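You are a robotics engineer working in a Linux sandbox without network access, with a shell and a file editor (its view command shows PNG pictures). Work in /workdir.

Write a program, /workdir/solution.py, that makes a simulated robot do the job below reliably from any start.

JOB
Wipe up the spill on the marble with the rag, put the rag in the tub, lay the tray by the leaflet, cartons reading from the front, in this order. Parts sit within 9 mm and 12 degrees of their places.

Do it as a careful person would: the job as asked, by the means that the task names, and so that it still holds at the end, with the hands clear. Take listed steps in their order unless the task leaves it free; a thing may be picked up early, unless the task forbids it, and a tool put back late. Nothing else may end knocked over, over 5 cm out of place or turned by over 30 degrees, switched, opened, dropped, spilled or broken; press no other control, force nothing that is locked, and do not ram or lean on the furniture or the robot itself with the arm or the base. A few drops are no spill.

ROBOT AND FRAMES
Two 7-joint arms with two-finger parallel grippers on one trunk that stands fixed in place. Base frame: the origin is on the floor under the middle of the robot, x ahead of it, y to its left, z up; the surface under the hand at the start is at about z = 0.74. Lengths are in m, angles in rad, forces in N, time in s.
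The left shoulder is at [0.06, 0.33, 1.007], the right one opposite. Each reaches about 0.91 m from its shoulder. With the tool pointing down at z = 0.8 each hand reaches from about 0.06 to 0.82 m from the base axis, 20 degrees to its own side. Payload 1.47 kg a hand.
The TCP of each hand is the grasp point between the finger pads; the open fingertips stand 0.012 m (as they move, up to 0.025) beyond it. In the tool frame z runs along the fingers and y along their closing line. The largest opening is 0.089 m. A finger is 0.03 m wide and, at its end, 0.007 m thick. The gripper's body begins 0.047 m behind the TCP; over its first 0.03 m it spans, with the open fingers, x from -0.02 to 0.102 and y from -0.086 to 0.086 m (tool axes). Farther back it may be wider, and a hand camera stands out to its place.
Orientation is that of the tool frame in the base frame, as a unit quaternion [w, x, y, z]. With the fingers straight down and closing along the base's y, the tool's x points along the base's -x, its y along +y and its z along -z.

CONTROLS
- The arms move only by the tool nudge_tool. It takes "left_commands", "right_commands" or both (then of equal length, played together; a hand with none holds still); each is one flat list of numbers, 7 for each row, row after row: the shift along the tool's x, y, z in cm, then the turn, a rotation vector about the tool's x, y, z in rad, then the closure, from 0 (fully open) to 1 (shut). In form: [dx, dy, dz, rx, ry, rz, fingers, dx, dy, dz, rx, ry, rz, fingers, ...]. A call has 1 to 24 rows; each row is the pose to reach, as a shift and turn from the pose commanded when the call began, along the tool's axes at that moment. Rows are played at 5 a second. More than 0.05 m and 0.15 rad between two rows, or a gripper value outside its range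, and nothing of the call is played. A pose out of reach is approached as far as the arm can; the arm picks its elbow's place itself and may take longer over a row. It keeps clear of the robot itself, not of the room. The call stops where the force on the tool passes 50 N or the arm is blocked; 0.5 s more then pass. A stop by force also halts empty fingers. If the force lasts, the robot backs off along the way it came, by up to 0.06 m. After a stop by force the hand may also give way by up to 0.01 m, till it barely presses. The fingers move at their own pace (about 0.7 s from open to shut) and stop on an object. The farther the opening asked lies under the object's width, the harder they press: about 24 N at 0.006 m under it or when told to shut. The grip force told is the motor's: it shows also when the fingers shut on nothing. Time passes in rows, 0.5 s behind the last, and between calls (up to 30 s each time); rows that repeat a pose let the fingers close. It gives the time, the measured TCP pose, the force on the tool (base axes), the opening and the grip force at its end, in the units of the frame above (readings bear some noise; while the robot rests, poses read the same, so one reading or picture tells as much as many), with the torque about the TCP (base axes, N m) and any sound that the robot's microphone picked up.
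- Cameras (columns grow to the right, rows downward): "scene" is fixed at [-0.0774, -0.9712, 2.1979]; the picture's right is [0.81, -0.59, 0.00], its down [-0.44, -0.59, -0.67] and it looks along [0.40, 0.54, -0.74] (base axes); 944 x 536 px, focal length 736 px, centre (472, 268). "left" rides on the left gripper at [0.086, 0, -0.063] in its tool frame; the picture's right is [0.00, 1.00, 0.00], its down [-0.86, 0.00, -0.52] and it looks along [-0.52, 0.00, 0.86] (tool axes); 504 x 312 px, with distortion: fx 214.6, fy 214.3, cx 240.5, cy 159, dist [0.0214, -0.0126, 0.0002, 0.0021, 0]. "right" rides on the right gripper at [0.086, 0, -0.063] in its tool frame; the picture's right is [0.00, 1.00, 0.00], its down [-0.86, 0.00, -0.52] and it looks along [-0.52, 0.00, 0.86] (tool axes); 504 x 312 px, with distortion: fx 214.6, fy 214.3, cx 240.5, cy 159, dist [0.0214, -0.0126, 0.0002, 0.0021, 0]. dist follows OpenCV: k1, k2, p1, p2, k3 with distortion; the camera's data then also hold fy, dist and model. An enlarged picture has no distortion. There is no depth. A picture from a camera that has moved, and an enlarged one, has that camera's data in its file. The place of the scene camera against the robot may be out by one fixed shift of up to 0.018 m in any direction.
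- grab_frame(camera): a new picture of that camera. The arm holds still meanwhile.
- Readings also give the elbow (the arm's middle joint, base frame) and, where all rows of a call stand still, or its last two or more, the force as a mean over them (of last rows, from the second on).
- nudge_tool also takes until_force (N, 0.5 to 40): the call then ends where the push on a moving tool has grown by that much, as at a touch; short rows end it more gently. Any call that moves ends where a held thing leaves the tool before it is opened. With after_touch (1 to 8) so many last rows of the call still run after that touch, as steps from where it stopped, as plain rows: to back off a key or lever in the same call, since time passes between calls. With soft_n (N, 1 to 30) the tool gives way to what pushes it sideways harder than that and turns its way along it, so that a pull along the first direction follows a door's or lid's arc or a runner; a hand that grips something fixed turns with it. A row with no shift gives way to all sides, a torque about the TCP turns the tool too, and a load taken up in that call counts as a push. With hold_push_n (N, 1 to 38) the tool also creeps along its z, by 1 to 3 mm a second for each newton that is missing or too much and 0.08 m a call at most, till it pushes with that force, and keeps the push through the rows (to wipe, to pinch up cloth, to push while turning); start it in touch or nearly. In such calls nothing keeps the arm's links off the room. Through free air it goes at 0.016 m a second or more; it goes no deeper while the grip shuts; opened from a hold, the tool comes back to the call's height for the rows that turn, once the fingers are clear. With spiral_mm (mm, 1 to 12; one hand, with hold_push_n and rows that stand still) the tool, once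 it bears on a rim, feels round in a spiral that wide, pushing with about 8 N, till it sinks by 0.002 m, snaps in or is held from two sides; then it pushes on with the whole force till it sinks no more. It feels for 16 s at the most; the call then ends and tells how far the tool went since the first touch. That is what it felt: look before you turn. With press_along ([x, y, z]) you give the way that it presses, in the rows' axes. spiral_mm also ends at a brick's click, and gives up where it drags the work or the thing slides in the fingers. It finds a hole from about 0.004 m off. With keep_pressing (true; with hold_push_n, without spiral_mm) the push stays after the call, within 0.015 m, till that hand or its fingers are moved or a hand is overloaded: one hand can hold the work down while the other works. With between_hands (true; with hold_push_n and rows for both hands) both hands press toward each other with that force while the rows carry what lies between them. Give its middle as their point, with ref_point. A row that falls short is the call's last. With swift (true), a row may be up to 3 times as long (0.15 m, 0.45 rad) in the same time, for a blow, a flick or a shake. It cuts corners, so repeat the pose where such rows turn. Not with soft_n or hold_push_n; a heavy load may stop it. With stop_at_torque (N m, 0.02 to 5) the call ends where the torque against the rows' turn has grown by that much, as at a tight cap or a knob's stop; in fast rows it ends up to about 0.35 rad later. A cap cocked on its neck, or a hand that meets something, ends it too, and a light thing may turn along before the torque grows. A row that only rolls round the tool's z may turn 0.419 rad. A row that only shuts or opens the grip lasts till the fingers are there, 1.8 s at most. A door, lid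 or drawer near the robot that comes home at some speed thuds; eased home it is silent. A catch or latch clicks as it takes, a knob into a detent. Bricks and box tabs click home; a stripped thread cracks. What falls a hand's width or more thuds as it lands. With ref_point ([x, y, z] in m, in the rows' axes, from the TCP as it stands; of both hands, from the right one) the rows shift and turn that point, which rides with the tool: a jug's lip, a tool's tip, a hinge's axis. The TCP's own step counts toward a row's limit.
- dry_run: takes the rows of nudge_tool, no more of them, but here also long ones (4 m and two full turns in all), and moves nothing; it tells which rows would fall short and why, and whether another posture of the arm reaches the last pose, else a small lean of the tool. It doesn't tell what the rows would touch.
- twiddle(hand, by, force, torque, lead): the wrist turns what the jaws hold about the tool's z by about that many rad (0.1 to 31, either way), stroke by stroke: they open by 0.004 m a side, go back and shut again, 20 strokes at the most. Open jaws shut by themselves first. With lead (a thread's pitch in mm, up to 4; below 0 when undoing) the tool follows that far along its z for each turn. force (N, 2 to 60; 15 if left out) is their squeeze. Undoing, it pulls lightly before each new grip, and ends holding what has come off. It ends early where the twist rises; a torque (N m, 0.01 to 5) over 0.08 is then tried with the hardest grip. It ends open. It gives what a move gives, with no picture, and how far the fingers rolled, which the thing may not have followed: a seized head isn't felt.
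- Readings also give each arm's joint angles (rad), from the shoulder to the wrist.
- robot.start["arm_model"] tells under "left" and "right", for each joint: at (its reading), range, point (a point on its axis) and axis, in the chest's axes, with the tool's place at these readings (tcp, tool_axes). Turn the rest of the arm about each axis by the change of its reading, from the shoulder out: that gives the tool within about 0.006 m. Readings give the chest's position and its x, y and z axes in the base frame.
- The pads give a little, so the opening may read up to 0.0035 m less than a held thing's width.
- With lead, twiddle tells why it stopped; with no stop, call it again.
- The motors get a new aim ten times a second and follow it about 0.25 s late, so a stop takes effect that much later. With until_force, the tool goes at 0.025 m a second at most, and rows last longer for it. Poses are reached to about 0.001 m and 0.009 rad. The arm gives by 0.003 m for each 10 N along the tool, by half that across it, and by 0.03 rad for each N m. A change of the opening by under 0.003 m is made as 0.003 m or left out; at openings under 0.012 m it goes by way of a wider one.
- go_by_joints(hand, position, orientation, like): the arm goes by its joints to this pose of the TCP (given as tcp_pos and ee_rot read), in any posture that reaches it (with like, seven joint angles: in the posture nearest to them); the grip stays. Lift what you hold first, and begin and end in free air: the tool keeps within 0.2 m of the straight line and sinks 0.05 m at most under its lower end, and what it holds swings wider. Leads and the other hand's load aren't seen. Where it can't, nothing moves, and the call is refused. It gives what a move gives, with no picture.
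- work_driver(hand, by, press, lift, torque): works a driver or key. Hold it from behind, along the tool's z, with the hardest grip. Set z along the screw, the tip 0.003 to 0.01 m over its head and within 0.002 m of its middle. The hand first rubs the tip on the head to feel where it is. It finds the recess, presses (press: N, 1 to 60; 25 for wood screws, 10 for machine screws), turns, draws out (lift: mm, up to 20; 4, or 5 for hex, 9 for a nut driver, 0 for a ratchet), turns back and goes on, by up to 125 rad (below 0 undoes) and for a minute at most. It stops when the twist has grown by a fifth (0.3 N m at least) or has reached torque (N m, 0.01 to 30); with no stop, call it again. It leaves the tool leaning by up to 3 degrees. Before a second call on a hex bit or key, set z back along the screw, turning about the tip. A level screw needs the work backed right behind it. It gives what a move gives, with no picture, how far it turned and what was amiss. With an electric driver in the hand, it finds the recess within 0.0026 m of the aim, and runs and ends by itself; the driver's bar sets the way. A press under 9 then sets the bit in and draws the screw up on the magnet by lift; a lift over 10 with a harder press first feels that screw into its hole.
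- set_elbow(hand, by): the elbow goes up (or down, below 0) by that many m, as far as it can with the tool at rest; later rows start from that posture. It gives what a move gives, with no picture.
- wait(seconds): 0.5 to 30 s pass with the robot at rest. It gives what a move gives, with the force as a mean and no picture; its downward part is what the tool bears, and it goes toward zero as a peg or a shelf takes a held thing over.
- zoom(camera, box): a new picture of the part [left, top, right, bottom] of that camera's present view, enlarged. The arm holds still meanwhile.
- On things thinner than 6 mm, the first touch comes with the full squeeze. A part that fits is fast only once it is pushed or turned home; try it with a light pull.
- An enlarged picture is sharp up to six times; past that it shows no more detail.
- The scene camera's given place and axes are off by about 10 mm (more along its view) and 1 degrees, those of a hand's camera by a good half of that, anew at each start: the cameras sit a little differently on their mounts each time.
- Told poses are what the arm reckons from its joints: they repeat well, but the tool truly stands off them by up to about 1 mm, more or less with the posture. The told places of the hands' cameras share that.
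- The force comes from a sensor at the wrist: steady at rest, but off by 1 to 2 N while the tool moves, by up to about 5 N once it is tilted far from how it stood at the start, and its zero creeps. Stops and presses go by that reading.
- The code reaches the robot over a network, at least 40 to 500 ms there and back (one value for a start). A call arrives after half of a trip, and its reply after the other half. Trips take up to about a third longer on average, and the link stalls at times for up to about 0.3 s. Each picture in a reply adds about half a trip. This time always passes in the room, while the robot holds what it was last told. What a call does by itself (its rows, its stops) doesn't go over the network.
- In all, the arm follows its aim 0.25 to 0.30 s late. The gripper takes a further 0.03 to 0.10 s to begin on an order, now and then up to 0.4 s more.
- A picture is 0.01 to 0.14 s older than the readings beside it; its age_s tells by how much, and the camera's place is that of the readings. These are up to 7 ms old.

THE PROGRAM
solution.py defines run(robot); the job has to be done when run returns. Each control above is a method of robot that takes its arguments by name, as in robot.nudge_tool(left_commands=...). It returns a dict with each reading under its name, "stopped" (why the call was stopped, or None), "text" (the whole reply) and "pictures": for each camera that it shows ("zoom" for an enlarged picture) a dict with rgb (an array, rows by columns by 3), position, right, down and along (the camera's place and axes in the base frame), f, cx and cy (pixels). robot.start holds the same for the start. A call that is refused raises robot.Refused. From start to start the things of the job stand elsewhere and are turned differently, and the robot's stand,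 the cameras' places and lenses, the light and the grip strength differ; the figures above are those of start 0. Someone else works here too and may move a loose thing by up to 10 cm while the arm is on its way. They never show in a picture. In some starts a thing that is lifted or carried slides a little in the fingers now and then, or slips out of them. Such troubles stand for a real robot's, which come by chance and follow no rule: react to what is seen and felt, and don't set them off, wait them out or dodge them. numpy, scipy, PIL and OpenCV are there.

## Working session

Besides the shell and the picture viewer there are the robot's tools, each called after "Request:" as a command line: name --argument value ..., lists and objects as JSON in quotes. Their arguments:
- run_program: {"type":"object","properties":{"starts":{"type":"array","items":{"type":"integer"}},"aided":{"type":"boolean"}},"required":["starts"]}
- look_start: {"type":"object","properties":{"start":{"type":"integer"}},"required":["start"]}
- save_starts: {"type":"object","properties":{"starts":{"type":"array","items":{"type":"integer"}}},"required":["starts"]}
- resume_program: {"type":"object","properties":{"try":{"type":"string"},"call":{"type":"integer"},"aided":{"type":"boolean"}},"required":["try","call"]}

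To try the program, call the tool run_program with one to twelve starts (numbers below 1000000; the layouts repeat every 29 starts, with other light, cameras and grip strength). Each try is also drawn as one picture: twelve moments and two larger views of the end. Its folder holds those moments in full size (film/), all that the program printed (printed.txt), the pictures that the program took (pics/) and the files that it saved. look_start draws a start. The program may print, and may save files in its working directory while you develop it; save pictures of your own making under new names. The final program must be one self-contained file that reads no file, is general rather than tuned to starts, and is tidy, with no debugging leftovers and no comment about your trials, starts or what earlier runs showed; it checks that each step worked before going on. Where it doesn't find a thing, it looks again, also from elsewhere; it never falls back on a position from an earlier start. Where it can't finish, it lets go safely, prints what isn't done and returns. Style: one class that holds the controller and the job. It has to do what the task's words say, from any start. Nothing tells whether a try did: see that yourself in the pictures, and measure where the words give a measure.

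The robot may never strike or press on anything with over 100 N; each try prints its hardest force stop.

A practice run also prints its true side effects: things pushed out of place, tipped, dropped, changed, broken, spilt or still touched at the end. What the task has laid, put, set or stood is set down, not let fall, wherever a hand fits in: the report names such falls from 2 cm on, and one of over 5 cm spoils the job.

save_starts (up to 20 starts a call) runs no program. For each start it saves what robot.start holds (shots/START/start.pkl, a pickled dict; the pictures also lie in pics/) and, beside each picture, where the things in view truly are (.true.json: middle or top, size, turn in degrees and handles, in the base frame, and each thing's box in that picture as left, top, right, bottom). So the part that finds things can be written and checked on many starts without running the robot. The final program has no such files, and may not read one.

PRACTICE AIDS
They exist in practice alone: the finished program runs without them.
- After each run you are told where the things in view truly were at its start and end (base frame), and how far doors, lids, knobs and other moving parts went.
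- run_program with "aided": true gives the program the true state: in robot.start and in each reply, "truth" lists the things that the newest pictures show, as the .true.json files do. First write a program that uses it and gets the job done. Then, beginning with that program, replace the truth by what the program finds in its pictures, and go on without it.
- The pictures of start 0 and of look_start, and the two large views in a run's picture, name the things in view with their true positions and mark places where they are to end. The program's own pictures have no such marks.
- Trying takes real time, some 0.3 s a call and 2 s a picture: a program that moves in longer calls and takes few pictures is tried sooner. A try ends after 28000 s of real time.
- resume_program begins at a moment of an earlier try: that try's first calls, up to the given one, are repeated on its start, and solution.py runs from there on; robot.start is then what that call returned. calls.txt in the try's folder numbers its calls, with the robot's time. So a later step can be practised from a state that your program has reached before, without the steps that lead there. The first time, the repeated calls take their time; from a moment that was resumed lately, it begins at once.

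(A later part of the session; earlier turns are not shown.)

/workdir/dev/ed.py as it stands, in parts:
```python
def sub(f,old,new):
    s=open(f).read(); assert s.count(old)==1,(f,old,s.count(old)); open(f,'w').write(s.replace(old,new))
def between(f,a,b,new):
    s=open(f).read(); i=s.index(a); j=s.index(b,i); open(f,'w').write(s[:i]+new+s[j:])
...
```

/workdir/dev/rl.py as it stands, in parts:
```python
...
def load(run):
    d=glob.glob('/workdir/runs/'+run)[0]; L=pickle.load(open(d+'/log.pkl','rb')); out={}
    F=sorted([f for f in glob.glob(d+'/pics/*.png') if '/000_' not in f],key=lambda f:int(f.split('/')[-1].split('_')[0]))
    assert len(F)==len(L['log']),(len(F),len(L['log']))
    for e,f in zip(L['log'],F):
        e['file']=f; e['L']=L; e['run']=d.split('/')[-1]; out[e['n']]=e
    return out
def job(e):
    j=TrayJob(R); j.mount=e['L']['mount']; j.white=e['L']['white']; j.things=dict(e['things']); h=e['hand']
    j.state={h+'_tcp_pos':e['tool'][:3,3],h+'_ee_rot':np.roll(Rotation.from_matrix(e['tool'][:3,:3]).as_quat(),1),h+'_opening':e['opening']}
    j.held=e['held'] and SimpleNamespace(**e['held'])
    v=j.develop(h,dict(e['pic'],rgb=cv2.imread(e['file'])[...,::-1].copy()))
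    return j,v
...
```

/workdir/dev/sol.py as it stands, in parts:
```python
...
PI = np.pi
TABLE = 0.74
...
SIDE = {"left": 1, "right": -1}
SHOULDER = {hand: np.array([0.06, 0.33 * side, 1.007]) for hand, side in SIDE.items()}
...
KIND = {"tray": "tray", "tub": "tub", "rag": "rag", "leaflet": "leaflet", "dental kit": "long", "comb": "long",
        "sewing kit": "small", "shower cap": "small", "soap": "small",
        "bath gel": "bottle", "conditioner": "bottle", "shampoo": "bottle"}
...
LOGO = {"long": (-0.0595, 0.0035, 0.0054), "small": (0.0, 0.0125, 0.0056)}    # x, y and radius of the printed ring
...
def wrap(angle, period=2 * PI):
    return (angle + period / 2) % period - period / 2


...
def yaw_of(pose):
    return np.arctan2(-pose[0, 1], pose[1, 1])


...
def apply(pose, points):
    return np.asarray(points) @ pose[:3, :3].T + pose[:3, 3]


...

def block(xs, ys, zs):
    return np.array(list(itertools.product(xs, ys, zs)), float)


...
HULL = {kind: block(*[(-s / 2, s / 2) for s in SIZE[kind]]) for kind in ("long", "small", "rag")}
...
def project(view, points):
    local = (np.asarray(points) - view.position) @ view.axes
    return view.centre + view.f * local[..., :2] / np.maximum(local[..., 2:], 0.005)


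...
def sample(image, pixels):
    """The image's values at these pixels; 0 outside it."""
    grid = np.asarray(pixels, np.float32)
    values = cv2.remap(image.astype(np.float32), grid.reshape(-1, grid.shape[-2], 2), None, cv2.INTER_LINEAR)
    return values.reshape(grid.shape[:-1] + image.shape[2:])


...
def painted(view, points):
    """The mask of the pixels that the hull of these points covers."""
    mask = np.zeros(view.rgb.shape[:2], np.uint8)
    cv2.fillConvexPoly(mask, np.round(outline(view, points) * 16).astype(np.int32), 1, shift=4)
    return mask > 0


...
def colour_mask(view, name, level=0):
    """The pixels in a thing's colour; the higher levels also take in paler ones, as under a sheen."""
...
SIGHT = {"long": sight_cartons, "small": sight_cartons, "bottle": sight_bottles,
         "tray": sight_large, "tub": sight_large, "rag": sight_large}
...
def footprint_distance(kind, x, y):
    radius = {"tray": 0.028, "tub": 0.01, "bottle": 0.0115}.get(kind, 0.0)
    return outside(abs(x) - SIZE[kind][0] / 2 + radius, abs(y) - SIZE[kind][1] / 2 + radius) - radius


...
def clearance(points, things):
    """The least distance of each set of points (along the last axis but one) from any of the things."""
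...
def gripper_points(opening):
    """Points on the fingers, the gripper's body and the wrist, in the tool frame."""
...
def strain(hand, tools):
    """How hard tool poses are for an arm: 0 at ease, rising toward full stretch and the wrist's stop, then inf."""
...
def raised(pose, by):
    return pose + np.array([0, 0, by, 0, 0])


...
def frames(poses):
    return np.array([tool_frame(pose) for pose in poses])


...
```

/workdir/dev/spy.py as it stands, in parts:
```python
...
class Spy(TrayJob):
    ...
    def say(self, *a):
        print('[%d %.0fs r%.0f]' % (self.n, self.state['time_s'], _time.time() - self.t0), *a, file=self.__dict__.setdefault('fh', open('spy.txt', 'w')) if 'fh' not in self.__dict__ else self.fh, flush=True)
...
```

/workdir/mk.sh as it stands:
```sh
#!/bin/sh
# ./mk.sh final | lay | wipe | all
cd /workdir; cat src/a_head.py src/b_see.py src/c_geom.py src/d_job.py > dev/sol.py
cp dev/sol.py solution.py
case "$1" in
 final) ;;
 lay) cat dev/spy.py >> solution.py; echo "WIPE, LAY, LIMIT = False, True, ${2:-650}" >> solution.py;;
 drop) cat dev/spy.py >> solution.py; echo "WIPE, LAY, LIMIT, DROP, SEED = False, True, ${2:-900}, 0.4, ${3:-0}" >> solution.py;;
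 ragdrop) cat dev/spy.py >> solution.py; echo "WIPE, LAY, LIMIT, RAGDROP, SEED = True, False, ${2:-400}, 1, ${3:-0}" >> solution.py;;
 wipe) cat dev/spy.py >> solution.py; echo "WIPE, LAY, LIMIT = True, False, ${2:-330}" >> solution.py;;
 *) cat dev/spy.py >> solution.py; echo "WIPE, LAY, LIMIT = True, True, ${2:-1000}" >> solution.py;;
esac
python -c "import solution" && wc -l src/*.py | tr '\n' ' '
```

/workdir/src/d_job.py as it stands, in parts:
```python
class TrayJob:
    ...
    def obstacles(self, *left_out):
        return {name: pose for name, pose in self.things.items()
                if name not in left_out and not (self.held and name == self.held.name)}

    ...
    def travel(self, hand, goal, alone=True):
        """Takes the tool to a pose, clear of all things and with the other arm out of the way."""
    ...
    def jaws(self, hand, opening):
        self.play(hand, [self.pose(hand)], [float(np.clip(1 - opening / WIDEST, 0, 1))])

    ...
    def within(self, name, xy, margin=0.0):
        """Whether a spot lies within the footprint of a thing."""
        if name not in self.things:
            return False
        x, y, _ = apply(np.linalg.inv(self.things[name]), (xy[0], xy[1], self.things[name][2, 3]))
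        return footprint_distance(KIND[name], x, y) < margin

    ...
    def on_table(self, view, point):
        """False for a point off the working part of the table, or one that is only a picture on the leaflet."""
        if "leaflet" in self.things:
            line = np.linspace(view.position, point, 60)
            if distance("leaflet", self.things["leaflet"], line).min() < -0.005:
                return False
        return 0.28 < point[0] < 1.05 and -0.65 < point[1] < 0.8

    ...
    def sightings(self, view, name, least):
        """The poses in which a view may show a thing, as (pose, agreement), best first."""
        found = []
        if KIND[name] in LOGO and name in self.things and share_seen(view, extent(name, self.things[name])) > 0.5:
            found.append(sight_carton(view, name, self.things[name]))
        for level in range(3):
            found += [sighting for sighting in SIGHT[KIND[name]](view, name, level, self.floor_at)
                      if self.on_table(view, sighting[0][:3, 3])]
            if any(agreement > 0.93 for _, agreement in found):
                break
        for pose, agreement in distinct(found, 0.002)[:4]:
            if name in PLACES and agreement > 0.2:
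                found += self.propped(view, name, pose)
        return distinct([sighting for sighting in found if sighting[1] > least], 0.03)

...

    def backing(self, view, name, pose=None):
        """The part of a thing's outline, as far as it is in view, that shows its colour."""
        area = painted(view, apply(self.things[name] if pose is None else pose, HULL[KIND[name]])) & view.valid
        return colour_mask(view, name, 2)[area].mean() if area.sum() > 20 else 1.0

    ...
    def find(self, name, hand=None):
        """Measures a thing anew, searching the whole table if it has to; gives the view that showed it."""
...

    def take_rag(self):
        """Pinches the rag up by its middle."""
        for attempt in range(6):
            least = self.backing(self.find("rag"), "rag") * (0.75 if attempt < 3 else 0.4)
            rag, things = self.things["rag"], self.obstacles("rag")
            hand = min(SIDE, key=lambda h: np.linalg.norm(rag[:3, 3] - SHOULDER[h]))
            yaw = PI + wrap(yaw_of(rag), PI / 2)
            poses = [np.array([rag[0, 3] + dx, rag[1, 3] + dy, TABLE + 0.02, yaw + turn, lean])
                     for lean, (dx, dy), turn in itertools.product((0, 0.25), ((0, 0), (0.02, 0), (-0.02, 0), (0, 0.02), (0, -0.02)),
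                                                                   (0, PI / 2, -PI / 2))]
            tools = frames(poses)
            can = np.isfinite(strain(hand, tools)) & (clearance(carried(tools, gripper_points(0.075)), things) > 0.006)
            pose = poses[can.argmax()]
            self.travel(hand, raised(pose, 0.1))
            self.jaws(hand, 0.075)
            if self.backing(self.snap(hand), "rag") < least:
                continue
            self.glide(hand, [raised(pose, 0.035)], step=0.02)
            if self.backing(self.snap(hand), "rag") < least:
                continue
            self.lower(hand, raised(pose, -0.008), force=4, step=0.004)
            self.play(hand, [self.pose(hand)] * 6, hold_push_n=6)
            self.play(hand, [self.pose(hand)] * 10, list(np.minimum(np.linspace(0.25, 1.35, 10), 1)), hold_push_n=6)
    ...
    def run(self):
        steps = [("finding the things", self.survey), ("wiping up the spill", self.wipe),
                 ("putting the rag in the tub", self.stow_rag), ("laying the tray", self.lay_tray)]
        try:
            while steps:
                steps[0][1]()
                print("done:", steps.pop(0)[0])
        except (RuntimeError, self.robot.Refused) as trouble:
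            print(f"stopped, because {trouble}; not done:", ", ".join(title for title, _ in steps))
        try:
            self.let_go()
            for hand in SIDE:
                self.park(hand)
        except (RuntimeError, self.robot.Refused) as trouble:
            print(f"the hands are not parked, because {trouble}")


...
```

```bash
cd /workdir && cat dev/rl.py | head -60; ls runs/021_start42/pics | sed -n 1,200p | tr '\n' ' ' | cut -c1-1500
```

```text
"""replay of logged pictures: load(run) -> list of entries with .view()"""
import sys,pickle,glob,cv2,numpy as np
sys.path.insert(0,'/workdir/dev')
import sol
from sol import *
_TN = {'tray': 'guest tray', 'tub': 'tub', 'rag': 'rag', 'leaflet': 'leaflet'}
def tn(n): return _TN.get(n, n + (' bottle' if KIND[n] == 'bottle' else ' carton'))
def tpose(e,n):
    t=e['truth'].get(tn(n))
    if t:
        c=t.get('centre',t.get('top')); p=resting(n,c,np.radians(t.get('yaw',0)))
        if n in PLACES: p[2,3]=c[2]
        return p
class R:
    start={}
def load(run):
    d=glob.glob('/workdir/runs/'+run)[0]; L=pickle.load(open(d+'/log.pkl','rb')); out={}
    F=sorted([f for f in glob.glob(d+'/pics/*.png') if '/000_' not in f],key=lambda f:int(f.split('/')[-1].split('_')[0]))
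    assert len(F)==len(L['log']),(len(F),len(L['log']))
    for e,f in zip(L['log'],F):
        e['file']=f; e['L']=L; e['run']=d.split('/')[-1]; out[e['n']]=e
    return out
def job(e):
    j=TrayJob(R); j.mount=e['L']['mount']; j.white=e['L']['white']; j.things=dict(e['things']); h=e['hand']
    j.state={h+'_tcp_pos':e['tool'][:3,3],h+'_ee_rot':np.roll(Rotation.from_matrix(e['tool'][:3,:3]).as_quat(),1),h+'_opening':e['opening']}
    j.held=e['held'] and SimpleNamespace(**e['held'])
    v=j.develop(h,dict(e['pic'],rgb=cv2.imread(e['file'])[...,::-1].copy()))
    return j,v
def sheet(ims,cols,w=400,f='/workdir/tmp/a.png'):
    ims=[cv2.resize(i,(w,int(w*0.62)),interpolation=cv2.INTER_AREA) for i in ims]
    while len(ims)%cols: ims.append(ims[0]*0)
    cv2.imwrite(f,np.vstack([np.hstack(ims[i:i+cols]) for i in range(0,len(ims),cols)])[...,::-1])
def draw(im,v,pts,col): cv2.polylines(im,[np.round(outline(v,pts)*16).astype(np.int32)],True,col,1,cv2.LINE_AA,4)
def text(im,s,y=16): cv2.putText(im,s,(4,y),0,0.55,(0,0,0),3); cv2.putText(im,s,(4,y),0,0.55,(255,255,0),1)
if __name__=='__main__':
    # rl.py run name n n n ... : pictures with the sightings of name ('-' for none)
    ims=[]
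    for a in sys.argv[1:]:
        run,name,ns=a.split(':'); E=load(run); name=[k for k in KIND if k.startswith(name)] if name else None
        for n in ns.split(','):
            e=E[int(n)]; j,v=job(e); im=(255*(v.rgb/255.)**0.8).astype(np.uint8); s=''
            cv2.drawContours(im,cv2.findContours((~v.valid).astype(np.uint8),cv2.RETR_LIST,cv2.CHAIN_APPROX_NONE)[0],-1,(120,0,0),1)
            if name:
                k=name[0]
                cv2.drawContours(im,cv2.findContours(colour_mask(v,k,0).astype(np.uint8),cv2.RETR_LIST,cv2.CHAIN_APPROX_NONE)[0],-1,(0,200,255),1)
                for p,ag in j.sightings(v,k,0.1)[:2]:
                    draw(im,v,extent(k,p),(255,0,0)); s+=' %.2f/%.2f'%(ag,share_seen(v,extent(k,p)))
                    if KIND[k] in LOGO: s+='P' if read_print(v,k,p) is not None else 'x'
            text(im,n+s); ims.append(im)
    sheet(ims,4)
000_left.json 000_left.png 000_right.json 000_right.png 000_scene.json 000_scene.png 004_left.json 004_left.png 006_left.json 006_left.png 009_left.json 009_left.png 011_left.json 011_left.png 014_left.json 014_left.png 015_zoom.json 015_zoom.png 016_zoom.json 016_zoom.png 017_zoom.json 017_zoom.png 018_zoom.json 018_zoom.png 019_zoom.json 019_zoom.png 020_zoom.json 020_zoom.png 021_zoom.json 021_zoom.png 022_zoom.json 022_zoom.png 028_right.json 028_right.png 031_right.json 031_right.png 033_right.json 033_right.png 036_right.json 036_right.png 038_right.json 038_right.png 039_zoom.json 039_zoom.png 041_zoom.json 041_zoom.png 046_left.json 046_left.png 047_zoom.json 047_zoom.png 050_left.json 050_left.png 051_zoom.json 051_zoom.png 053_left.json 053_left.png 057_left.json 057_left.png 072_left.json 072_left.png 073_zoom.json 073_zoom.png 075_left.json 075_left.png 076_zoom.json 076_zoom.png 082_right.json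 082_right.png 083_zoom.json 083_zoom.png 087_right.json 087_right.png 089_right.json 089_right.png 108_right.json 108_right.png 109_zoom.json 109_zoom.png 112_right.json 112_right.png 113_zoom.json 113_zoom.png 120_right.json 120_right.png 121_zoom.json 121_zoom.png 122_zoom.json 122_zoom.png 124_right.json 124_right.png 125_zoom.json 125_zoom.png 128_right.json 128_right.png 131_right.json 131_right.png 138_right.json 138_right.png 139_zoom.json 139_zoom.png 141_right.json 141_right.png 142_zoom.json 142_zoom.png 145_right.json 145_right.png 148_right.json 148_right.png 15
```

```bash
cd /workdir && python dev/rl.py 021_start42:rag:100,104,106,113 021_start45:rag:109,115,122,171 021_start48:rag:124,138,141,144 2>&1 | tail -5
```

```text
(no output)
```

View /workdir/tmp/a.png

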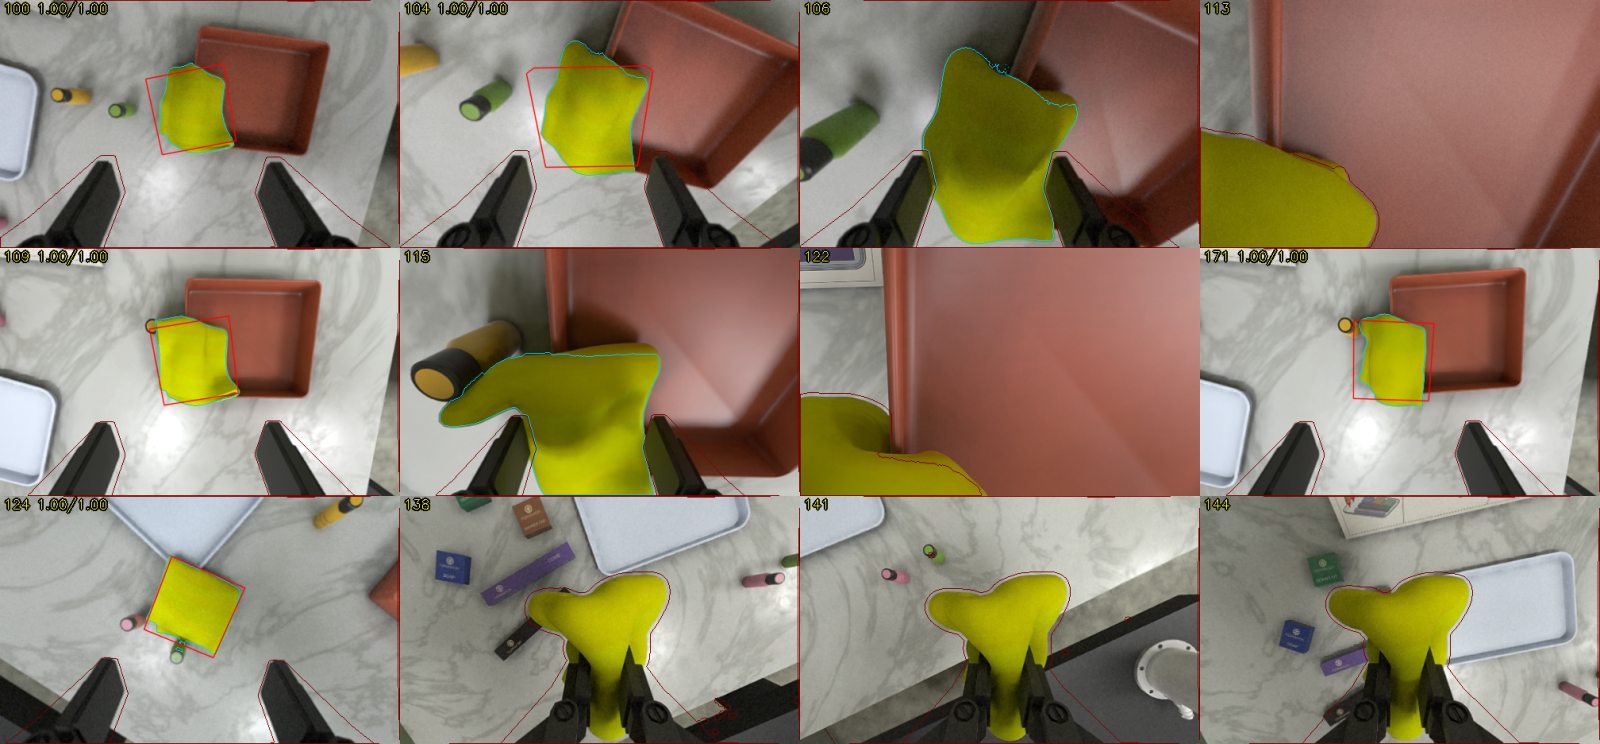

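```bash
cd /workdir && grep -l "rag slipped" runs/*/printed.txt; echo; grep -h "slipped" runs/*/printed.txt | sort | uniq -c; sed -n '108,113p' runs/021_start42/calls.txt | cut -c1-300; python - <<'E'
import json,glob
for s in range(29):
    f=glob.glob(f'shots/{s}/*scene.true.json')+glob.glob(f'shots/{s}/pics/*scene.true.json')
    if not f: continue
    T=json.load(open(f[0])); T=T if isinstance(T,list) else T.get('things',T)
    d={t['name']:t for t in T}
    print(s,{k:[round(x,2) for x in (d[k].get('centre') or d[k].get('top'))[:2]] for k in d if k in('rag','tub') or 'spill' in k or 'puddle' in k})
E
```

```text
      2 the bath gel slipped out of the hand
      2 the comb slipped out of the hand
      2 the conditioner slipped out of the hand
      2 the dental kit slipped out of the hand
      1 the sewing kit slipped out of the hand
      1 the soap slipped out of the hand
108 172.7 s nudge_tool
109 176.7 s nudge_tool
110 178.8 s nudge_tool
111 181.1 s nudge_tool
112 181.2 s grab_frame
113 181.6 s zoom
0 {'rag': [0.56, -0.3], 'tub': [0.73, -0.35]}
1 {'rag': [0.56, -0.2], 'tub': [0.73, -0.25]}
2 {'rag': [0.56, -0.35], 'tub': [0.73, -0.4]}
3 {'rag': [0.56, -0.3], 'tub': [0.73, -0.35]}
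4 {'rag': [0.56, -0.3], 'tub': [0.73, -0.35]}
5 {'rag': [0.56, -0.3], 'tub': [0.73, -0.24]}
6 {'rag': [0.56, -0.3], 'tub': [0.73, -0.35]}
7 {'rag': [0.56, -0.3], 'tub': [0.74, -0.25]}
8 {'rag': [0.56, -0.3], 'tub': [0.73, -0.35]}
9 {'rag': [0.56, -0.3], 'tub': [0.73, -0.3]}
10 {'rag': [0.56, -0.3], 'tub': [0.73, -0.35]}
11 {'rag': [0.56, -0.35], 'tub': [0.73, -0.4]}
12 {'rag': [0.56, -0.25], 'tub': [0.73, -0.3]}
13 {'rag': [0.56, -0.3], 'tub': [0.73, -0.35]}
14 {'rag': [0.61, -0.3], 'tub': [0.78, -0.35]}
15 {'rag': [0.56, -0.3], 'tub': [0.73, -0.35]}
16 {'rag': [0.56, -0.35], 'tub': [0.73, -0.4]}
17 {'rag': [0.56, -0.3], 'tub': [0.73, -0.35]}
18 {'rag': [0.56, -0.3], 'tub': [0.73, -0.35]}
19 {'rag': [0.61, -0.25], 'tub': [0.78, -0.3]}
20 {'rag': [0.56, -0.3], 'tub': [0.73, -0.35]}
21 {'rag': [0.56, -0.3], 'tub': [0.73, -0.35]}
22 {'rag': [0.56, -0.25], 'tub': [0.73, -0.3]}
23 {'rag': [0.56, -0.3], 'tub': [0.73, -0.35]}
24 {'rag': [0.56, -0.35], 'tub': [0.73, -0.4]}
25 {'rag': [0.56, -0.3], 'tub': [0.73, -0.35]}
26 {'rag': [0.56, -0.4], 'tub': [0.73, -0.45]}
27 {'rag': [0.61, -0.35], 'tub': [0.78, -0.4]}
28 {'rag': [0.56, -0.3], 'tub': [0.73, -0.35]}
```

```bash
cd /workdir && cat > tmp/e1.py <<'E'
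from ed import *
between(D,'    def take_rag(self):','            self.travel(hand, raised(pose, 0.1))\n            self.jaws(hand, 0.075)','''    def plan_pinch(self, view):
        """The hand and the tool pose to pinch the rag: near its middle, with nothing else between the fingers."""
        rag, things = self.things["rag"], self.obstacles("rag")
        errands = np.r_[[rag[:3, 3], self.things["tub"][:3, 3]], self.spill]
        hand = min(SIDE, key=lambda h: np.linalg.norm(errands - SHOULDER[h], axis=1).max())
        swept = np.concatenate([gripper_points(opening) for opening in np.linspace(0, 0.075, 5)])
        bite = block((-0.012, 0.012), np.linspace(-0.03, 0.03, 7), (0.008,))
        cloth, yaw = colour_mask(view, "rag", 2), PI + wrap(yaw_of(rag), PI / 2)
        choices = block(*[np.arange(-4, 5) * 0.01] * 2, np.arange(-6, 7) * PI / 12, (0, 0.25, 0.5))
        dx, dy, turn, lean = choices.T
        for dx, dy, turn, lean in choices[np.argsort(40 * np.hypot(dx, dy) + abs(wrap(turn, PI / 2)) + 0.1 * abs(turn) + 3 * lean)]:
            pose = np.array([rag[0, 3] + dx, rag[1, 3] + dy, TABLE + 0.02, yaw + turn, lean])
            tools = frames([pose, raised(pose, 0.12)])
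            if (np.isfinite(strain(hand, tools)).all() and sample(cloth, project(view, apply(tools[0], bite))).mean() > 0.7
                    and clearance(apply(tools[0], swept), things) > 0.006):
                return hand, pose
        raise RuntimeError("the rag lies where the fingers can't get at it")

    def take_rag(self):
        """Pinches the rag up."""
        for attempt in range(6):
            view = self.find("rag")
            least = self.backing(view, "rag") * (0.75 if attempt < 3 else 0.4)
            hand, pose = self.plan_pinch(view)
''')
sub(D,'''    def backing(self, view, name, pose=None):
        """The part of a thing's outline, as far as it is in view, that shows its colour."""
        area = painted(view, apply(self.things[name] if pose is None else pose, HULL[KIND[name]])) & view.valid
''','''    def backing(self, view, name):
        """The part of a thing that shows its colour, as far as it is in view and not under the rag."""
        area = painted(view, apply(self.things[name], HULL[KIND[name]])) & view.valid
        if name != "rag":
            area &= ~colour_mask(view, "rag")
''')
sub(S,'''    def backing(self, view, name, pose=None):
        r = super().backing(view, name, pose)
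''','''    def plan_pinch(self, view):
        r = super().plan_pinch(view); self.say('  pinch', r[0], r[1].round(3), ((r[1][:2] - self.things['rag'][:2, 3]) * 1000).round()); return r
    def backing(self, view, name):
        r = super().backing(view, name)
''')
sub(D,'''        except (RuntimeError, self.robot.Refused) as trouble:
            print(f"stopped''','''        except Exception as trouble:
            print(f"stopped''')
sub(D,'''        except (RuntimeError, self.robot.Refused) as trouble:
            print(f"the hands''','''        except Exception as trouble:
            print(f"the hands''')
E
cat dev/ed.py; PYTHONPATH=dev python tmp/e1.py; sed -n '/def plan_pinch/,/def look_at_spill/p' src/d_job.py; ./mk.sh ragdrop 400 0;  python dev/rl.py 018_start15:shower:326 018_start15:shampoo:454,460 018_start15:rag:13
```

```text
def sub(f,old,new):
    s=open(f).read(); assert s.count(old)==1,(f,old,s.count(old)); open(f,'w').write(s.replace(old,new))
def between(f,a,b,new):
    s=open(f).read(); i=s.index(a); j=s.index(b,i); open(f,'w').write(s[:i]+new+s[j:])
A,B,C,D=['/workdir/src/%s.py'%n for n in ('a_head','b_see','c_geom','d_job')]
S='/workdir/dev/spy.py'
    def plan_pinch(self, view):
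        """The hand and the tool pose to pinch the rag: near its middle, with nothing else between the fingers."""
        rag, things = self.things["rag"], self.obstacles("rag")
        errands = np.r_[[rag[:3, 3], self.things["tub"][:3, 3]], self.spill]
        hand = min(SIDE, key=lambda h: np.linalg.norm(errands - SHOULDER[h], axis=1).max())
        swept = np.concatenate([gripper_points(opening) for opening in np.linspace(0, 0.075, 5)])
        bite = block((-0.012, 0.012), np.linspace(-0.03, 0.03, 7), (0.008,))
        cloth, yaw = colour_mask(view, "rag", 2), PI + wrap(yaw_of(rag), PI / 2)
        choices = block(*[np.arange(-4, 5) * 0.01] * 2, np.arange(-6, 7) * PI / 12, (0, 0.25, 0.5))
        dx, dy, turn, lean = choices.T
        for dx, dy, turn, lean in choices[np.argsort(40 * np.hypot(dx, dy) + abs(wrap(turn, PI / 2)) + 0.1 * abs(turn) + 3 * lean)]:
            pose = np.array([rag[0, 3] + dx, rag[1, 3] + dy, TABLE + 0.02, yaw + turn, lean])
            tools = frames([pose, raised(pose, 0.12)])
            if (np.isfinite(strain(hand, tools)).all() and sample(cloth, project(view, apply(tools[0], bite))).mean() > 0.7
                    and clearance(apply(tools[0], swept), things) > 0.006):
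                return hand, pose
        raise RuntimeError("the rag lies where the fingers can't get at it")

    def take_rag(self):
        """Pinches the rag up."""
        for attempt in range(6):
            view = self.find("rag")
            least = self.backing(view, "rag") * (0.75 if attempt < 3 else 0.4)
            hand, pose = self.plan_pinch(view)
            self.travel(hand, raised(pose, 0.1))
            self.jaws(hand, 0.075)
            if self.backing(self.snap(hand), "rag") < least:
                continue
            self.glide(hand, [raised(pose, 0.035)], step=0.02)
            if self.backing(self.snap(hand), "rag") < least:
                continue
            self.lower(hand, raised(pose, -0.008), force=4, step=0.004)
            self.play(hand, [self.pose(hand)] * 6, hold_push_n=6)
            self.play(hand, [self.pose(hand)] * 10, list(np.minimum(np.linspace(0.25, 1.35, 10), 1)), hold_push_n=6)
            self.rise(hand, 0.12)
            if self.opening(hand) > 0.002:
                hanging = block(np.linspace(-0.07, 0.07, 9), np.linspace(-0.055, 0.055, 7), (0.0, 0.04, 0.08))
                self.held = SimpleNamespace(hand=hand, name="rag", width=0.02, least=0.002, pose=np.eye(4), origin=pose,
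                                            lift=0.12, points=hanging)
                return
        raise RuntimeError("the rag could not be picked up")

    def look_at_spill(self, saturation):
  241 src/a_head.py   328 src/b_see.py   249 src/c_geom.py   818 src/d_job.py  1636 total 
```

View /workdir/tmp/a.png

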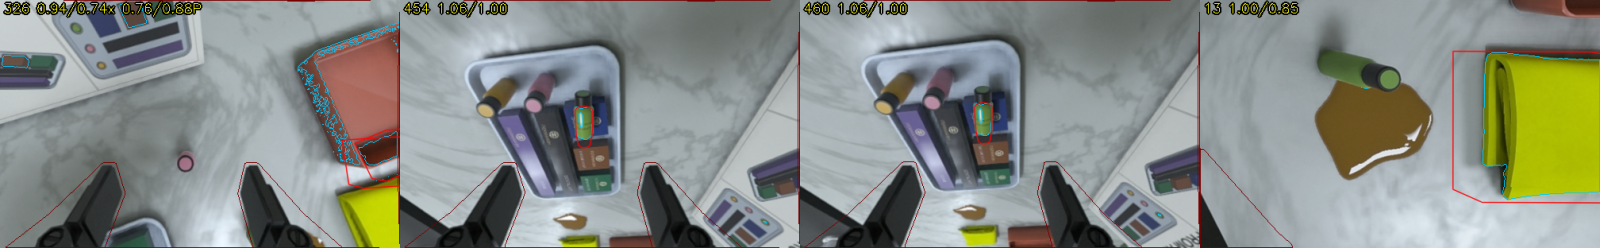

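```bash
cd /workdir && cat > tmp/t1.py <<'E'
import sys; sys.path.insert(0,'dev')
from rl import *
E=load('018_start15'); e=E[326]; j,v=job(e)
for p,a in j.sightings(v,'shower cap',0.1):
    x,y,_=apply(np.linalg.inv(j.things['tub']),p[:3,3]); print(p[:3,3].round(3),a,footprint_distance('tub',x,y))
for run,ns in (('021_start42',(100,)),('021_start45',(109,171,233)),('021_start48',(124,184,241))):
    E=load(run)
    ims=[]
    for n in ns:
        e=E[n]; j,v=job(e); j.things['rag']=j.sightings(v,'rag',0.5)[0][0]
        import time; t=time.time()
        try: h,p=j.plan_pinch(v); print(run,n,h,p.round(3),(p[:2]-j.things['rag'][:2,3]).round(3),time.time()-t)
        except RuntimeError as x: print(run,n,x,time.time()-t)
E
python tmp/t1.py 2>&1 | grep -v -e Warning -e '^  '
```

```text
[ 0.646 -0.322  0.752] 0.9375 0.00196649203459949
[ 0.66  -0.266  0.789] 0.7642105263157895 -0.00878962202371883
Traceback (most recent call last):
TypeError: block() takes 3 positional arguments but 4 were given
```

```bash
cd /workdir && cat > tmp/e1.py <<'E'
from ed import *
sub(A,'''def block(xs, ys, zs):
    return np.array(list(itertools.product(xs, ys, zs)), float)''','''def block(*ranges):
    """All combinations of these values, a row each."""
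    return np.array(list(itertools.product(*ranges)), float)''')
sub(D,'''            found += [sighting for sighting in SIGHT[KIND[name]](view, name, level, self.floor_at)
                      if self.on_table(view, sighting[0][:3, 3])]
''','''            found += [(pose, agreement) for pose, agreement in SIGHT[KIND[name]](view, name, level, self.floor_at)
                      if self.on_table(view, pose[:3, 3]) and not (name == "shower cap" and self.within("tub", pose[:2, 3], 0.015))]
''')
E
PYTHONPATH=dev python tmp/e1.py; ./mk.sh ragdrop 400 0; python tmp/t1.py 2>&1 | grep -v -e Warning -e '^  '
```

```text
  242 src/a_head.py   328 src/b_see.py   249 src/c_geom.py   818 src/d_job.py  1637 total 021_start42 100 right [ 0.694 -0.235  0.76   4.761  0.   ] [0.   0.03] 0.2655661106109619
021_start45 109 right [ 0.728 -0.344  0.76   4.626  0.   ] [ 0.03 -0.02] 0.3523366451263428
021_start45 171 right [ 0.677 -0.299  0.76   1.539  0.   ] [-0.02  0.03] 0.2339918613433838
021_start45 233 right [ 0.668 -0.293  0.76   4.615  0.   ] [-0.03  0.03] 0.3594858646392822
021_start48 124 right [5.270e-01 1.000e-03 7.600e-01 3.367e+00 0.000e+00] [0. 0.] 0.005505084991455078
021_start48 184 right [0.526 0.016 0.76  3.182 0.   ] [0. 0.] 0.0047948360443115234
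021_start48 241 right [0.534 0.014 0.76  3.395 0.   ] [0. 0.] 0.005093097686767578
```

```bash
cd /workdir && cat > tmp/e1.py <<'E'
from ed import *
sub(D,'''not (name == "shower cap" and self.within("tub", pose[:2, 3], 0.015))]''','''not (KIND[name] in LOGO and self.within("tub", pose[:2, 3], 0.01))]''')
E
PYTHONPATH=dev python tmp/e1.py; ./mk.sh ragdrop 300 0
```

```text
  242 src/a_head.py   328 src/b_see.py   249 src/c_geom.py   818 src/d_job.py  1637 total 
```

Request:
run_program --starts '[42,45,48,44,47,53,59,69]' --aided true

```text
start 42: the program ran to its end; ended at 203 s after 126 calls; force stops 0; side effects: none; picture: runs/022_start42/film.png
truly, at the start (base frame, m): rag middle [0.558, -0.302, 0.751], its own corners [[0.521, -0.237, 0.743], [0.513, -0.254, 0.745], [0.494, -0.254, 0.743], [0.511, -0.241, 0.758]], 30% lying open; tub top [0.728, -0.35, 0.744], turned -90.0 degrees; guest tray middle [0.652, 0.119, 0.748], turned -99.0 degrees; dental kit carton middle [0.512, 0.446, 0.749], turned -82.0 degrees; comb carton middle [0.614, 0.4, 0.749], turned -89.0 degrees; soap carton middle [0.77, 0.401, 0.749], turned -86.0 degrees; shower cap carton middle [0.708, 0.321, 0.749], turned -97.0 degrees; sewing kit carton middle [0.68, 0.447, 0.749], turned -84.0 degrees; shampoo bottle middle [0.684, -0.166, 0.769], turned -42.0 degrees; conditioner bottle middle [0.595, -0.111, 0.769], turned 103.0 degrees; bath gel bottle middle [0.695, -0.093, 0.769], turned -159.0 degrees; tub middle [0.728, -0.35, 0.76], turned -90.0 degrees
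truly, at the end (base frame, m): rag middle [0.747, -0.339, 0.762], its own corners [[0.762, -0.317, 0.747], [0.699, -0.316, 0.746], [0.681, -0.309, 0.747], [0.692, -0.307, 0.752]], 27% lying open; tub top [0.728, -0.35, 0.744], turned -90.0 degrees; guest tray middle [0.652, 0.119, 0.748], turned -99.0 degrees; dental kit carton middle [0.512, 0.446, 0.749], turned -82.0 degrees; comb carton middle [0.614, 0.4, 0.749], turned -89.0 degrees; soap carton middle [0.77, 0.401, 0.749], turned -86.0 degrees; shower cap carton middle [0.708, 0.321, 0.749], turned -97.0 degrees; sewing kit carton middle [0.68, 0.447, 0.749], turned -84.0 degrees; shampoo bottle middle [0.686, -0.16, 0.769], turned -48.0 degrees; conditioner bottle middle [0.461, 0.04, 0.769], turned 123.0 degrees; bath gel bottle middle [0.695, -0.093, 0.769], turned -159.0 degrees
done: finding the things
done: wiping up the spill
DROPPED rag
done: putting the rag in the tub
done: laying the tray
TRUE -99.0 dental -323,-181 17 t0 | comb -294,-26 10 t0 | sewing -417,-68 15 t0 | shower -230,-20 2 t0 | soap -252,28 13 t0 | bath g 309,124  t0 | condit 214,-176  t0 | shampo 376,29  t0
calls 126 pics 52 sim 202.7 real 507

start 45: the program ran to its end; ended at 190 s after 130 calls; force stops 0; side effects: none; picture: runs/022_start45/film.png
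truly, at the start (base frame, m): rag middle [0.558, -0.352, 0.751], its own corners [[0.521, -0.287, 0.743], [0.513, -0.304, 0.745], [0.494, -0.304, 0.743], [0.511, -0.291, 0.758]], 30% lying open; tub top [0.728, -0.4, 0.744], turned -90.0 degrees; guest tray middle [0.599, 0.049, 0.748], turned -106.0 degrees; dental kit carton middle [0.476, 0.365, 0.749], turned -82.0 degrees; comb carton middle [0.571, 0.384, 0.749], turned -110.0 degrees; soap carton middle [0.76, 0.331, 0.749], turned 179.0 degrees; shower cap carton middle [0.674, 0.263, 0.749], turned -88.0 degrees; sewing kit carton middle [0.669, 0.359, 0.749], turned -84.0 degrees; shampoo bottle middle [0.495, -0.176, 0.769], turned -155.0 degrees; conditioner bottle middle [0.756, -0.02, 0.769], turned 16.0 degrees; bath gel bottle middle [0.744, -0.27, 0.769], turned -112.0 degrees
truly, at the end (base frame, m): rag middle [0.73, -0.399, 0.759], its own corners [[0.708, -0.347, 0.747], [0.689, -0.351, 0.747], [0.665, -0.352, 0.747], [0.683, -0.34, 0.759]], 27% lying open; tub top [0.728, -0.4, 0.744], turned -90.0 degrees; guest tray middle [0.599, 0.049, 0.748], turned -106.0 degrees; dental kit carton middle [0.476, 0.365, 0.749], turned -82.0 degrees; comb carton middle [0.571, 0.384, 0.749], turned -110.0 degrees; soap carton middle [0.76, 0.331, 0.749], turned 179.0 degrees; shower cap carton middle [0.674, 0.263, 0.749], turned -88.0 degrees; sewing kit carton middle [0.669, 0.359, 0.749], turned -84.0 degrees; conditioner bottle middle [0.756, -0.02, 0.769], turned 16.0 degrees; bath gel bottle middle [0.744, -0.27, 0.769], turned -112.0 degrees
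done: finding the things
DROPPED rag
done: wiping up the spill
done: putting the rag in the tub
done: laying the tray
TRUE -106.0 dental -292,-197 24 t0 | comb -336,-64 -4 t0 | sewing -406,-62 22 t0 | shower -248,-31 18 t0 | soap -270,33 -75 t0 | bath g 373,275  t0 | condit 129,170  t0 | shampo 138,-204  t0
calls 130 pics 55 sim 189.8 real 480

start 48: the program ran to its end; ended at 290 s after 157 calls; force stops 0; side effects: none; picture: runs/022_start48/film.png
truly, at the start (base frame, m): rag middle [0.608, -0.252, 0.751], its own corners [[0.571, -0.187, 0.743], [0.563, -0.204, 0.745], [0.544, -0.204, 0.743], [0.561, -0.191, 0.758]], 30% lying open; tub top [0.778, -0.3, 0.744], turned -90.0 degrees; guest tray middle [0.659, 0.159, 0.748], turned -97.0 degrees; dental kit carton middle [0.574, 0.468, 0.749], turned -76.0 degrees; comb carton middle [0.661, 0.432, 0.749], turned -88.0 degrees; soap carton middle [0.738, 0.553, 0.749], turned -127.0 degrees; shower cap carton middle [0.746, 0.374, 0.749], turned -95.0 degrees; sewing kit carton middle [0.839, 0.451, 0.749], turned -96.0 degrees; shampoo bottle middle [0.653, -0.125, 0.769], turned 72.0 degrees; conditioner bottle middle [0.615, -0.07, 0.769], turned -15.0 degrees; bath gel bottle middle [0.743, -0.079, 0.769], turned -107.0 degrees; tub middle [0.778, -0.3, 0.76], turned -90.0 degrees
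truly, at the end (base frame, m): rag middle [0.79, -0.293, 0.768], its own corners [[0.811, -0.291, 0.746], [0.781, -0.291, 0.746], [0.752, -0.295, 0.747], [0.774, -0.261, 0.748]], 20% lying open; tub top [0.778, -0.3, 0.744], turned -90.0 degrees; guest tray middle [0.659, 0.159, 0.748], turned -97.0 degrees; dental kit carton middle [0.574, 0.468, 0.749], turned -76.0 degrees; comb carton middle [0.661, 0.432, 0.749], turned -88.0 degrees; soap carton middle [0.738, 0.553, 0.749], turned -127.0 degrees; shower cap carton middle [0.746, 0.374, 0.749], turned -95.0 degrees; sewing kit carton middle [0.839, 0.451, 0.749], turned -96.0 degrees; shampoo bottle middle [0.46, -0.019, 0.769], turned 112.0 degrees; conditioner bottle middle [0.46, 0.061, 0.769], turned -15.0 degrees; bath gel bottle middle [0.743, -0.079, 0.769], turned -107.0 degrees
done: finding the things
done: wiping up the spill
DROPPED rag
done: putting the rag in the tub
done: laying the tray
TRUE -97.0 dental -318,-113 21 t0 | comb -293,24 9 t0 | sewing -401,99 1 t0 | shower -246,16 2 t0 | soap -356,-14 -30 t0 | bath g 332,160  t0 | condit 228,-186  t0 | shampo 307,-224  t0
calls 157 pics 61 sim 289.5 real 562

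start 44: the program ran to its end; ended at 214 s after 134 calls; force stops 0; side effects: none; picture: runs/022_start44/film.png
truly, at the start (base frame, m): rag middle [0.558, -0.302, 0.751], its own corners [[0.521, -0.237, 0.743], [0.513, -0.254, 0.745], [0.494, -0.254, 0.743], [0.511, -0.241, 0.758]], 30% lying open; tub top [0.728, -0.35, 0.744], turned -90.0 degrees; guest tray middle [0.593, 0.138, 0.748], turned 158.0 degrees; dental kit carton middle [0.473, 0.418, 0.749], turned -118.0 degrees; comb carton middle [0.566, 0.426, 0.749], turned -94.0 degrees; soap carton middle [0.767, 0.427, 0.749], turned -109.0 degrees; shower cap carton middle [0.675, 0.358, 0.749], turned -92.0 degrees; sewing kit carton middle [0.76, 0.332, 0.749], turned -126.0 degrees; shampoo bottle middle [0.605, -0.112, 0.769], turned -38.0 degrees; conditioner bottle middle [0.734, -0.059, 0.769], turned -63.0 degrees; bath gel bottle middle [0.71, -0.142, 0.769], turned -133.0 degrees; tub middle [0.728, -0.35, 0.76], turned -90.0 degrees
truly, at the end (base frame, m): rag middle [0.731, -0.346, 0.763], its own corners [[0.708, -0.3, 0.747], [0.689, -0.303, 0.747], [0.667, -0.305, 0.747], [0.684, -0.291, 0.759]], 26% lying open; tub top [0.728, -0.35, 0.744], turned -90.0 degrees; guest tray middle [0.593, 0.138, 0.748], turned 158.0 degrees; dental kit carton middle [0.473, 0.418, 0.749], turned -118.0 degrees; comb carton middle [0.566, 0.426, 0.749], turned -94.0 degrees; soap carton middle [0.767, 0.427, 0.749], turned -109.0 degrees; shower cap carton middle [0.675, 0.358, 0.749], turned -92.0 degrees; sewing kit carton middle [0.76, 0.332, 0.749], turned -126.0 degrees; shampoo bottle middle [0.419, -0.02, 0.769], turned 3.0 degrees; conditioner bottle middle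 [0.734, -0.059, 0.769], turned -63.0 degrees; bath gel bottle middle [0.71, -0.142, 0.769], turned -133.0 degrees
done: finding the things
DROPPED rag
done: wiping up the spill
done: putting the rag in the tub
done: laying the tray
TRUE 158.0 dental -238,223 -96 t0 | comb -155,312 -72 t0 | sewing -7,198 -104 t0 | shower -28,191 -70 t0 | soap 98,289 -87 t0 | bath g 319,-168  t0 | condit 311,-130  t0 | shampo 4,-260  t0
calls 134 pics 50 sim 213.5 real 582

start 47: the program ran to its end; ended at 195 s after 130 calls; force stops 0; side effects: none; picture: runs/022_start47/film.png
truly, at the start (base frame, m): rag middle [0.558, -0.302, 0.751], its own corners [[0.521, -0.237, 0.743], [0.513, -0.254, 0.745], [0.494, -0.254, 0.743], [0.511, -0.241, 0.758]], 30% lying open; tub top [0.728, -0.35, 0.744], turned -90.0 degrees; guest tray middle [0.635, 0.106, 0.748], turned 62.0 degrees; dental kit carton middle [0.414, 0.332, 0.749], turned -115.0 degrees; comb carton middle [0.557, 0.388, 0.749], turned -72.0 degrees; soap carton middle [0.694, 0.503, 0.749], turned -64.0 degrees; shower cap carton middle [0.712, 0.326, 0.749], turned -75.0 degrees; sewing kit carton middle [0.774, 0.414, 0.749], turned -84.0 degrees; shampoo bottle middle [0.66, -0.2, 0.769], turned 130.0 degrees; conditioner bottle middle [0.756, -0.172, 0.769], turned 113.0 degrees; bath gel bottle middle [0.706, -0.116, 0.769], turned -149.0 degrees
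truly, at the end (base frame, m): rag middle [0.731, -0.354, 0.764], its own corners [[0.705, -0.326, 0.747], [0.689, -0.322, 0.747], [0.663, -0.317, 0.753], [0.689, -0.302, 0.75]], 25% lying open; tub top [0.728, -0.35, 0.744], turned -90.0 degrees; guest tray middle [0.635, 0.106, 0.748], turned 62.0 degrees; dental kit carton middle [0.414, 0.332, 0.749], turned -115.0 degrees; comb carton middle [0.557, 0.388, 0.749], turned -72.0 degrees; soap carton middle [0.694, 0.503, 0.749], turned -64.0 degrees; shower cap carton middle [0.712, 0.326, 0.749], turned -75.0 degrees; sewing kit carton middle [0.774, 0.414, 0.749], turned -84.0 degrees; shampoo bottle middle [0.421, 0.02, 0.769], turned 131.0 degrees
done: finding the things
done: wiping up the spill
DROPPED rag
done: putting the rag in the tub
done: laying the tray
TRUE 62.0 dental -118,-293 3 t0 | comb -234,-146 46 t0 | sewing -426,-66 34 t0 | shower -252,-79 43 t0 | soap -333,-178 54 t0 | bath g 269,215  t0 | condit 295,237  t0 | shampo 282,-197  t0
calls 130 pics 54 sim 195.4 real 500

start 53: the program ran to its end; ended at 183 s after 120 calls; force stops 0; side effects: none; picture: runs/022_start53/film.png
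truly, at the start (base frame, m): rag middle [0.558, -0.352, 0.751], its own corners [[0.521, -0.287, 0.743], [0.513, -0.304, 0.745], [0.494, -0.304, 0.743], [0.511, -0.291, 0.758]], 30% lying open; tub top [0.728, -0.4, 0.744], turned -90.0 degrees; guest tray middle [0.611, 0.079, 0.748], turned 173.0 degrees; dental kit carton middle [0.478, 0.336, 0.749], turned 92.0 degrees; comb carton middle [0.55, 0.306, 0.749], turned -86.0 degrees; soap carton middle [0.705, 0.425, 0.749], turned -50.0 degrees; shower cap carton middle [0.634, 0.294, 0.749], turned -111.0 degrees; sewing kit carton middle [0.748, 0.323, 0.749], turned -70.0 degrees; shampoo bottle middle [0.648, -0.075, 0.769], turned -98.0 degrees; conditioner bottle middle [0.759, -0.127, 0.769], turned 174.0 degrees; bath gel bottle middle [0.662, -0.235, 0.769], turned 13.0 degrees; tub middle [0.728, -0.4, 0.76], turned -90.0 degrees
truly, at the end (base frame, m): rag middle [0.732, -0.398, 0.762], its own corners [[0.707, -0.362, 0.746], [0.692, -0.354, 0.747], [0.67, -0.35, 0.747], [0.686, -0.341, 0.758]], 25% lying open; tub top [0.728, -0.4, 0.744], turned -90.0 degrees; guest tray middle [0.611, 0.079, 0.748], turned 173.0 degrees; dental kit carton middle [0.478, 0.336, 0.749], turned 92.0 degrees; comb carton middle [0.55, 0.306, 0.749], turned -86.0 degrees; soap carton middle [0.705, 0.425, 0.749], turned -50.0 degrees; shower cap carton middle [0.634, 0.294, 0.749], turned -111.0 degrees; sewing kit carton middle [0.748, 0.323, 0.749], turned -70.0 degrees; shampoo bottle middle [0.648, -0.075, 0.769], turned -98.0 degrees; conditioner bottle middle [0.759, -0.127, 0.769], turned 174.0 degrees; bath gel bottle middle [0.4, -0.02, 0.769], turned 14.0 degrees
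done: finding the things
DROPPED rag
done: wiping up the spill
done: putting the rag in the tub
done: laying the tray
TRUE 173.0 dental -185,248 99 t0 | comb -110,273 -79 t0 | sewing 17,215 -63 t0 | shower -25,172 -104 t0 | soap 96,311 -43 t0 | bath g -91,-76  t0 | condit 278,-186  t0 | shampo 161,-196  t0
calls 120 pics 50 sim 182.8 real 466

start 59: the program ran to its end; ended at 221 s after 113 calls; force stops 0; side effects: none; picture: runs/022_start59/film.png
truly, at the start (base frame, m): rag middle [0.558, -0.202, 0.751], its own corners [[0.521, -0.138, 0.743], [0.513, -0.154, 0.745], [0.494, -0.155, 0.743], [0.511, -0.142, 0.758]], 30% lying open; tub top [0.728, -0.25, 0.744], turned -90.0 degrees; guest tray middle [0.618, 0.202, 0.748], turned -87.0 degrees; dental kit carton middle [0.44, 0.47, 0.749], turned -119.0 degrees; comb carton middle [0.572, 0.535, 0.749], turned -62.0 degrees; soap carton middle [0.755, 0.558, 0.749], turned 164.0 degrees; shower cap carton middle [0.674, 0.414, 0.749], turned -93.0 degrees; sewing kit carton middle [0.758, 0.433, 0.749], turned -111.0 degrees; shampoo bottle middle [0.77, 0.229, 0.769], turned 53.0 degrees; conditioner bottle middle [0.756, 0.037, 0.769], turned 91.0 degrees; bath gel bottle middle [0.723, -0.004, 0.769], turned 18.0 degrees
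truly, at the end (base frame, m): rag middle [0.73, -0.254, 0.759], its own corners [[0.707, -0.208, 0.747], [0.693, -0.202, 0.748], [0.671, -0.201, 0.747], [0.684, -0.192, 0.759]], 28% lying open; tub top [0.728, -0.25, 0.744], turned -90.0 degrees; guest tray middle [0.618, 0.202, 0.748], turned -87.0 degrees; dental kit carton middle [0.44, 0.47, 0.749], turned -119.0 degrees; comb carton middle [0.572, 0.535, 0.749], turned -62.0 degrees; soap carton middle [0.755, 0.558, 0.749], turned 164.0 degrees; shower cap carton middle [0.674, 0.414, 0.749], turned -93.0 degrees; sewing kit carton middle [0.758, 0.433, 0.749], turned -111.0 degrees; shampoo bottle middle [0.77, 0.229, 0.769], turned 53.0 degrees; conditioner bottle middle [0.756, 0.037, 0.769], turned 91.0 degrees; bath gel bottle middle [0.723, -0.004, 0.769], turned 18.0 degrees
done: finding the things
DROPPED rag
done: wiping up the spill
done: putting the rag in the tub
done: laying the tray
TRUE -87.0 dental -299,-155 -32 t0 | comb -357,26 25 t0 | sewing -312,108 -24 t0 | shower -231,23 -6 t0 | soap -303,111 -109 t0 | bath g 317,142  t0 | condit 278,129  t0 | shampo 87,105  t0
calls 113 pics 46 sim 220.8 real 575

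start 69: the program ran to its end; ended at 267 s after 162 calls; force stops 0; side effects: none; picture: runs/022_start69/film.png
truly, at the start (base frame, m): rag middle [0.558, -0.352, 0.751], its own corners [[0.521, -0.287, 0.743], [0.513, -0.304, 0.745], [0.494, -0.304, 0.743], [0.511, -0.291, 0.758]], 30% lying open; tub top [0.728, -0.4, 0.744], turned -90.0 degrees; guest tray middle [0.61, 0.058, 0.748], turned 52.0 degrees; dental kit carton middle [0.472, 0.361, 0.749], turned -81.0 degrees; comb carton middle [0.59, 0.392, 0.749], turned -81.0 degrees; soap carton middle [0.67, 0.441, 0.749], turned -86.0 degrees; shower cap carton middle [0.668, 0.273, 0.749], turned -95.0 degrees; sewing kit carton middle [0.733, 0.352, 0.749], turned -79.0 degrees; shampoo bottle middle [0.631, -0.158, 0.769], turned -161.0 degrees; conditioner bottle middle [0.674, -0.218, 0.769], turned 102.0 degrees; bath gel bottle middle [0.821, 0.042, 0.769], turned 71.0 degrees
truly, at the end (base frame, m): rag middle [0.747, -0.387, 0.764], its own corners [[0.751, -0.353, 0.747], [0.795, -0.351, 0.75], [0.796, -0.336, 0.747], [0.809, -0.348, 0.783]], 24% lying open; tub top [0.728, -0.4, 0.744], turned -90.0 degrees; guest tray middle [0.61, 0.058, 0.748], turned 52.0 degrees; dental kit carton middle [0.472, 0.361, 0.749], turned -81.0 degrees; comb carton middle [0.59, 0.392, 0.749], turned -81.0 degrees; soap carton middle [0.67, 0.441, 0.749], turned -86.0 degrees; shower cap carton middle [0.668, 0.273, 0.749], turned -95.0 degrees; sewing kit carton middle [0.733, 0.352, 0.749], turned -79.0 degrees; shampoo bottle middle [0.401, 0.04, 0.769], turned -161.0 degrees; conditioner bottle middle [0.364, -0.064, 0.752], turned 93.0 degrees; bath gel bottle middle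 [0.821, 0.042, 0.769], turned 71.0 degrees
done: finding the things
DROPPED rag
done: wiping up the spill
done: putting the rag in the tub
done: laying the tray
TRUE 52.0 dental -176,-287 47 t0 | comb -273,-166 47 t0 | sewing -396,-128 49 t0 | shower -227,-131 33 t0 | soap -294,-233 42 t0 | bath g -11,224  t0 | condit 354,-119  t90 | shampo 249,-202  t0
calls 162 pics 60 sim 267.2 real 606
```

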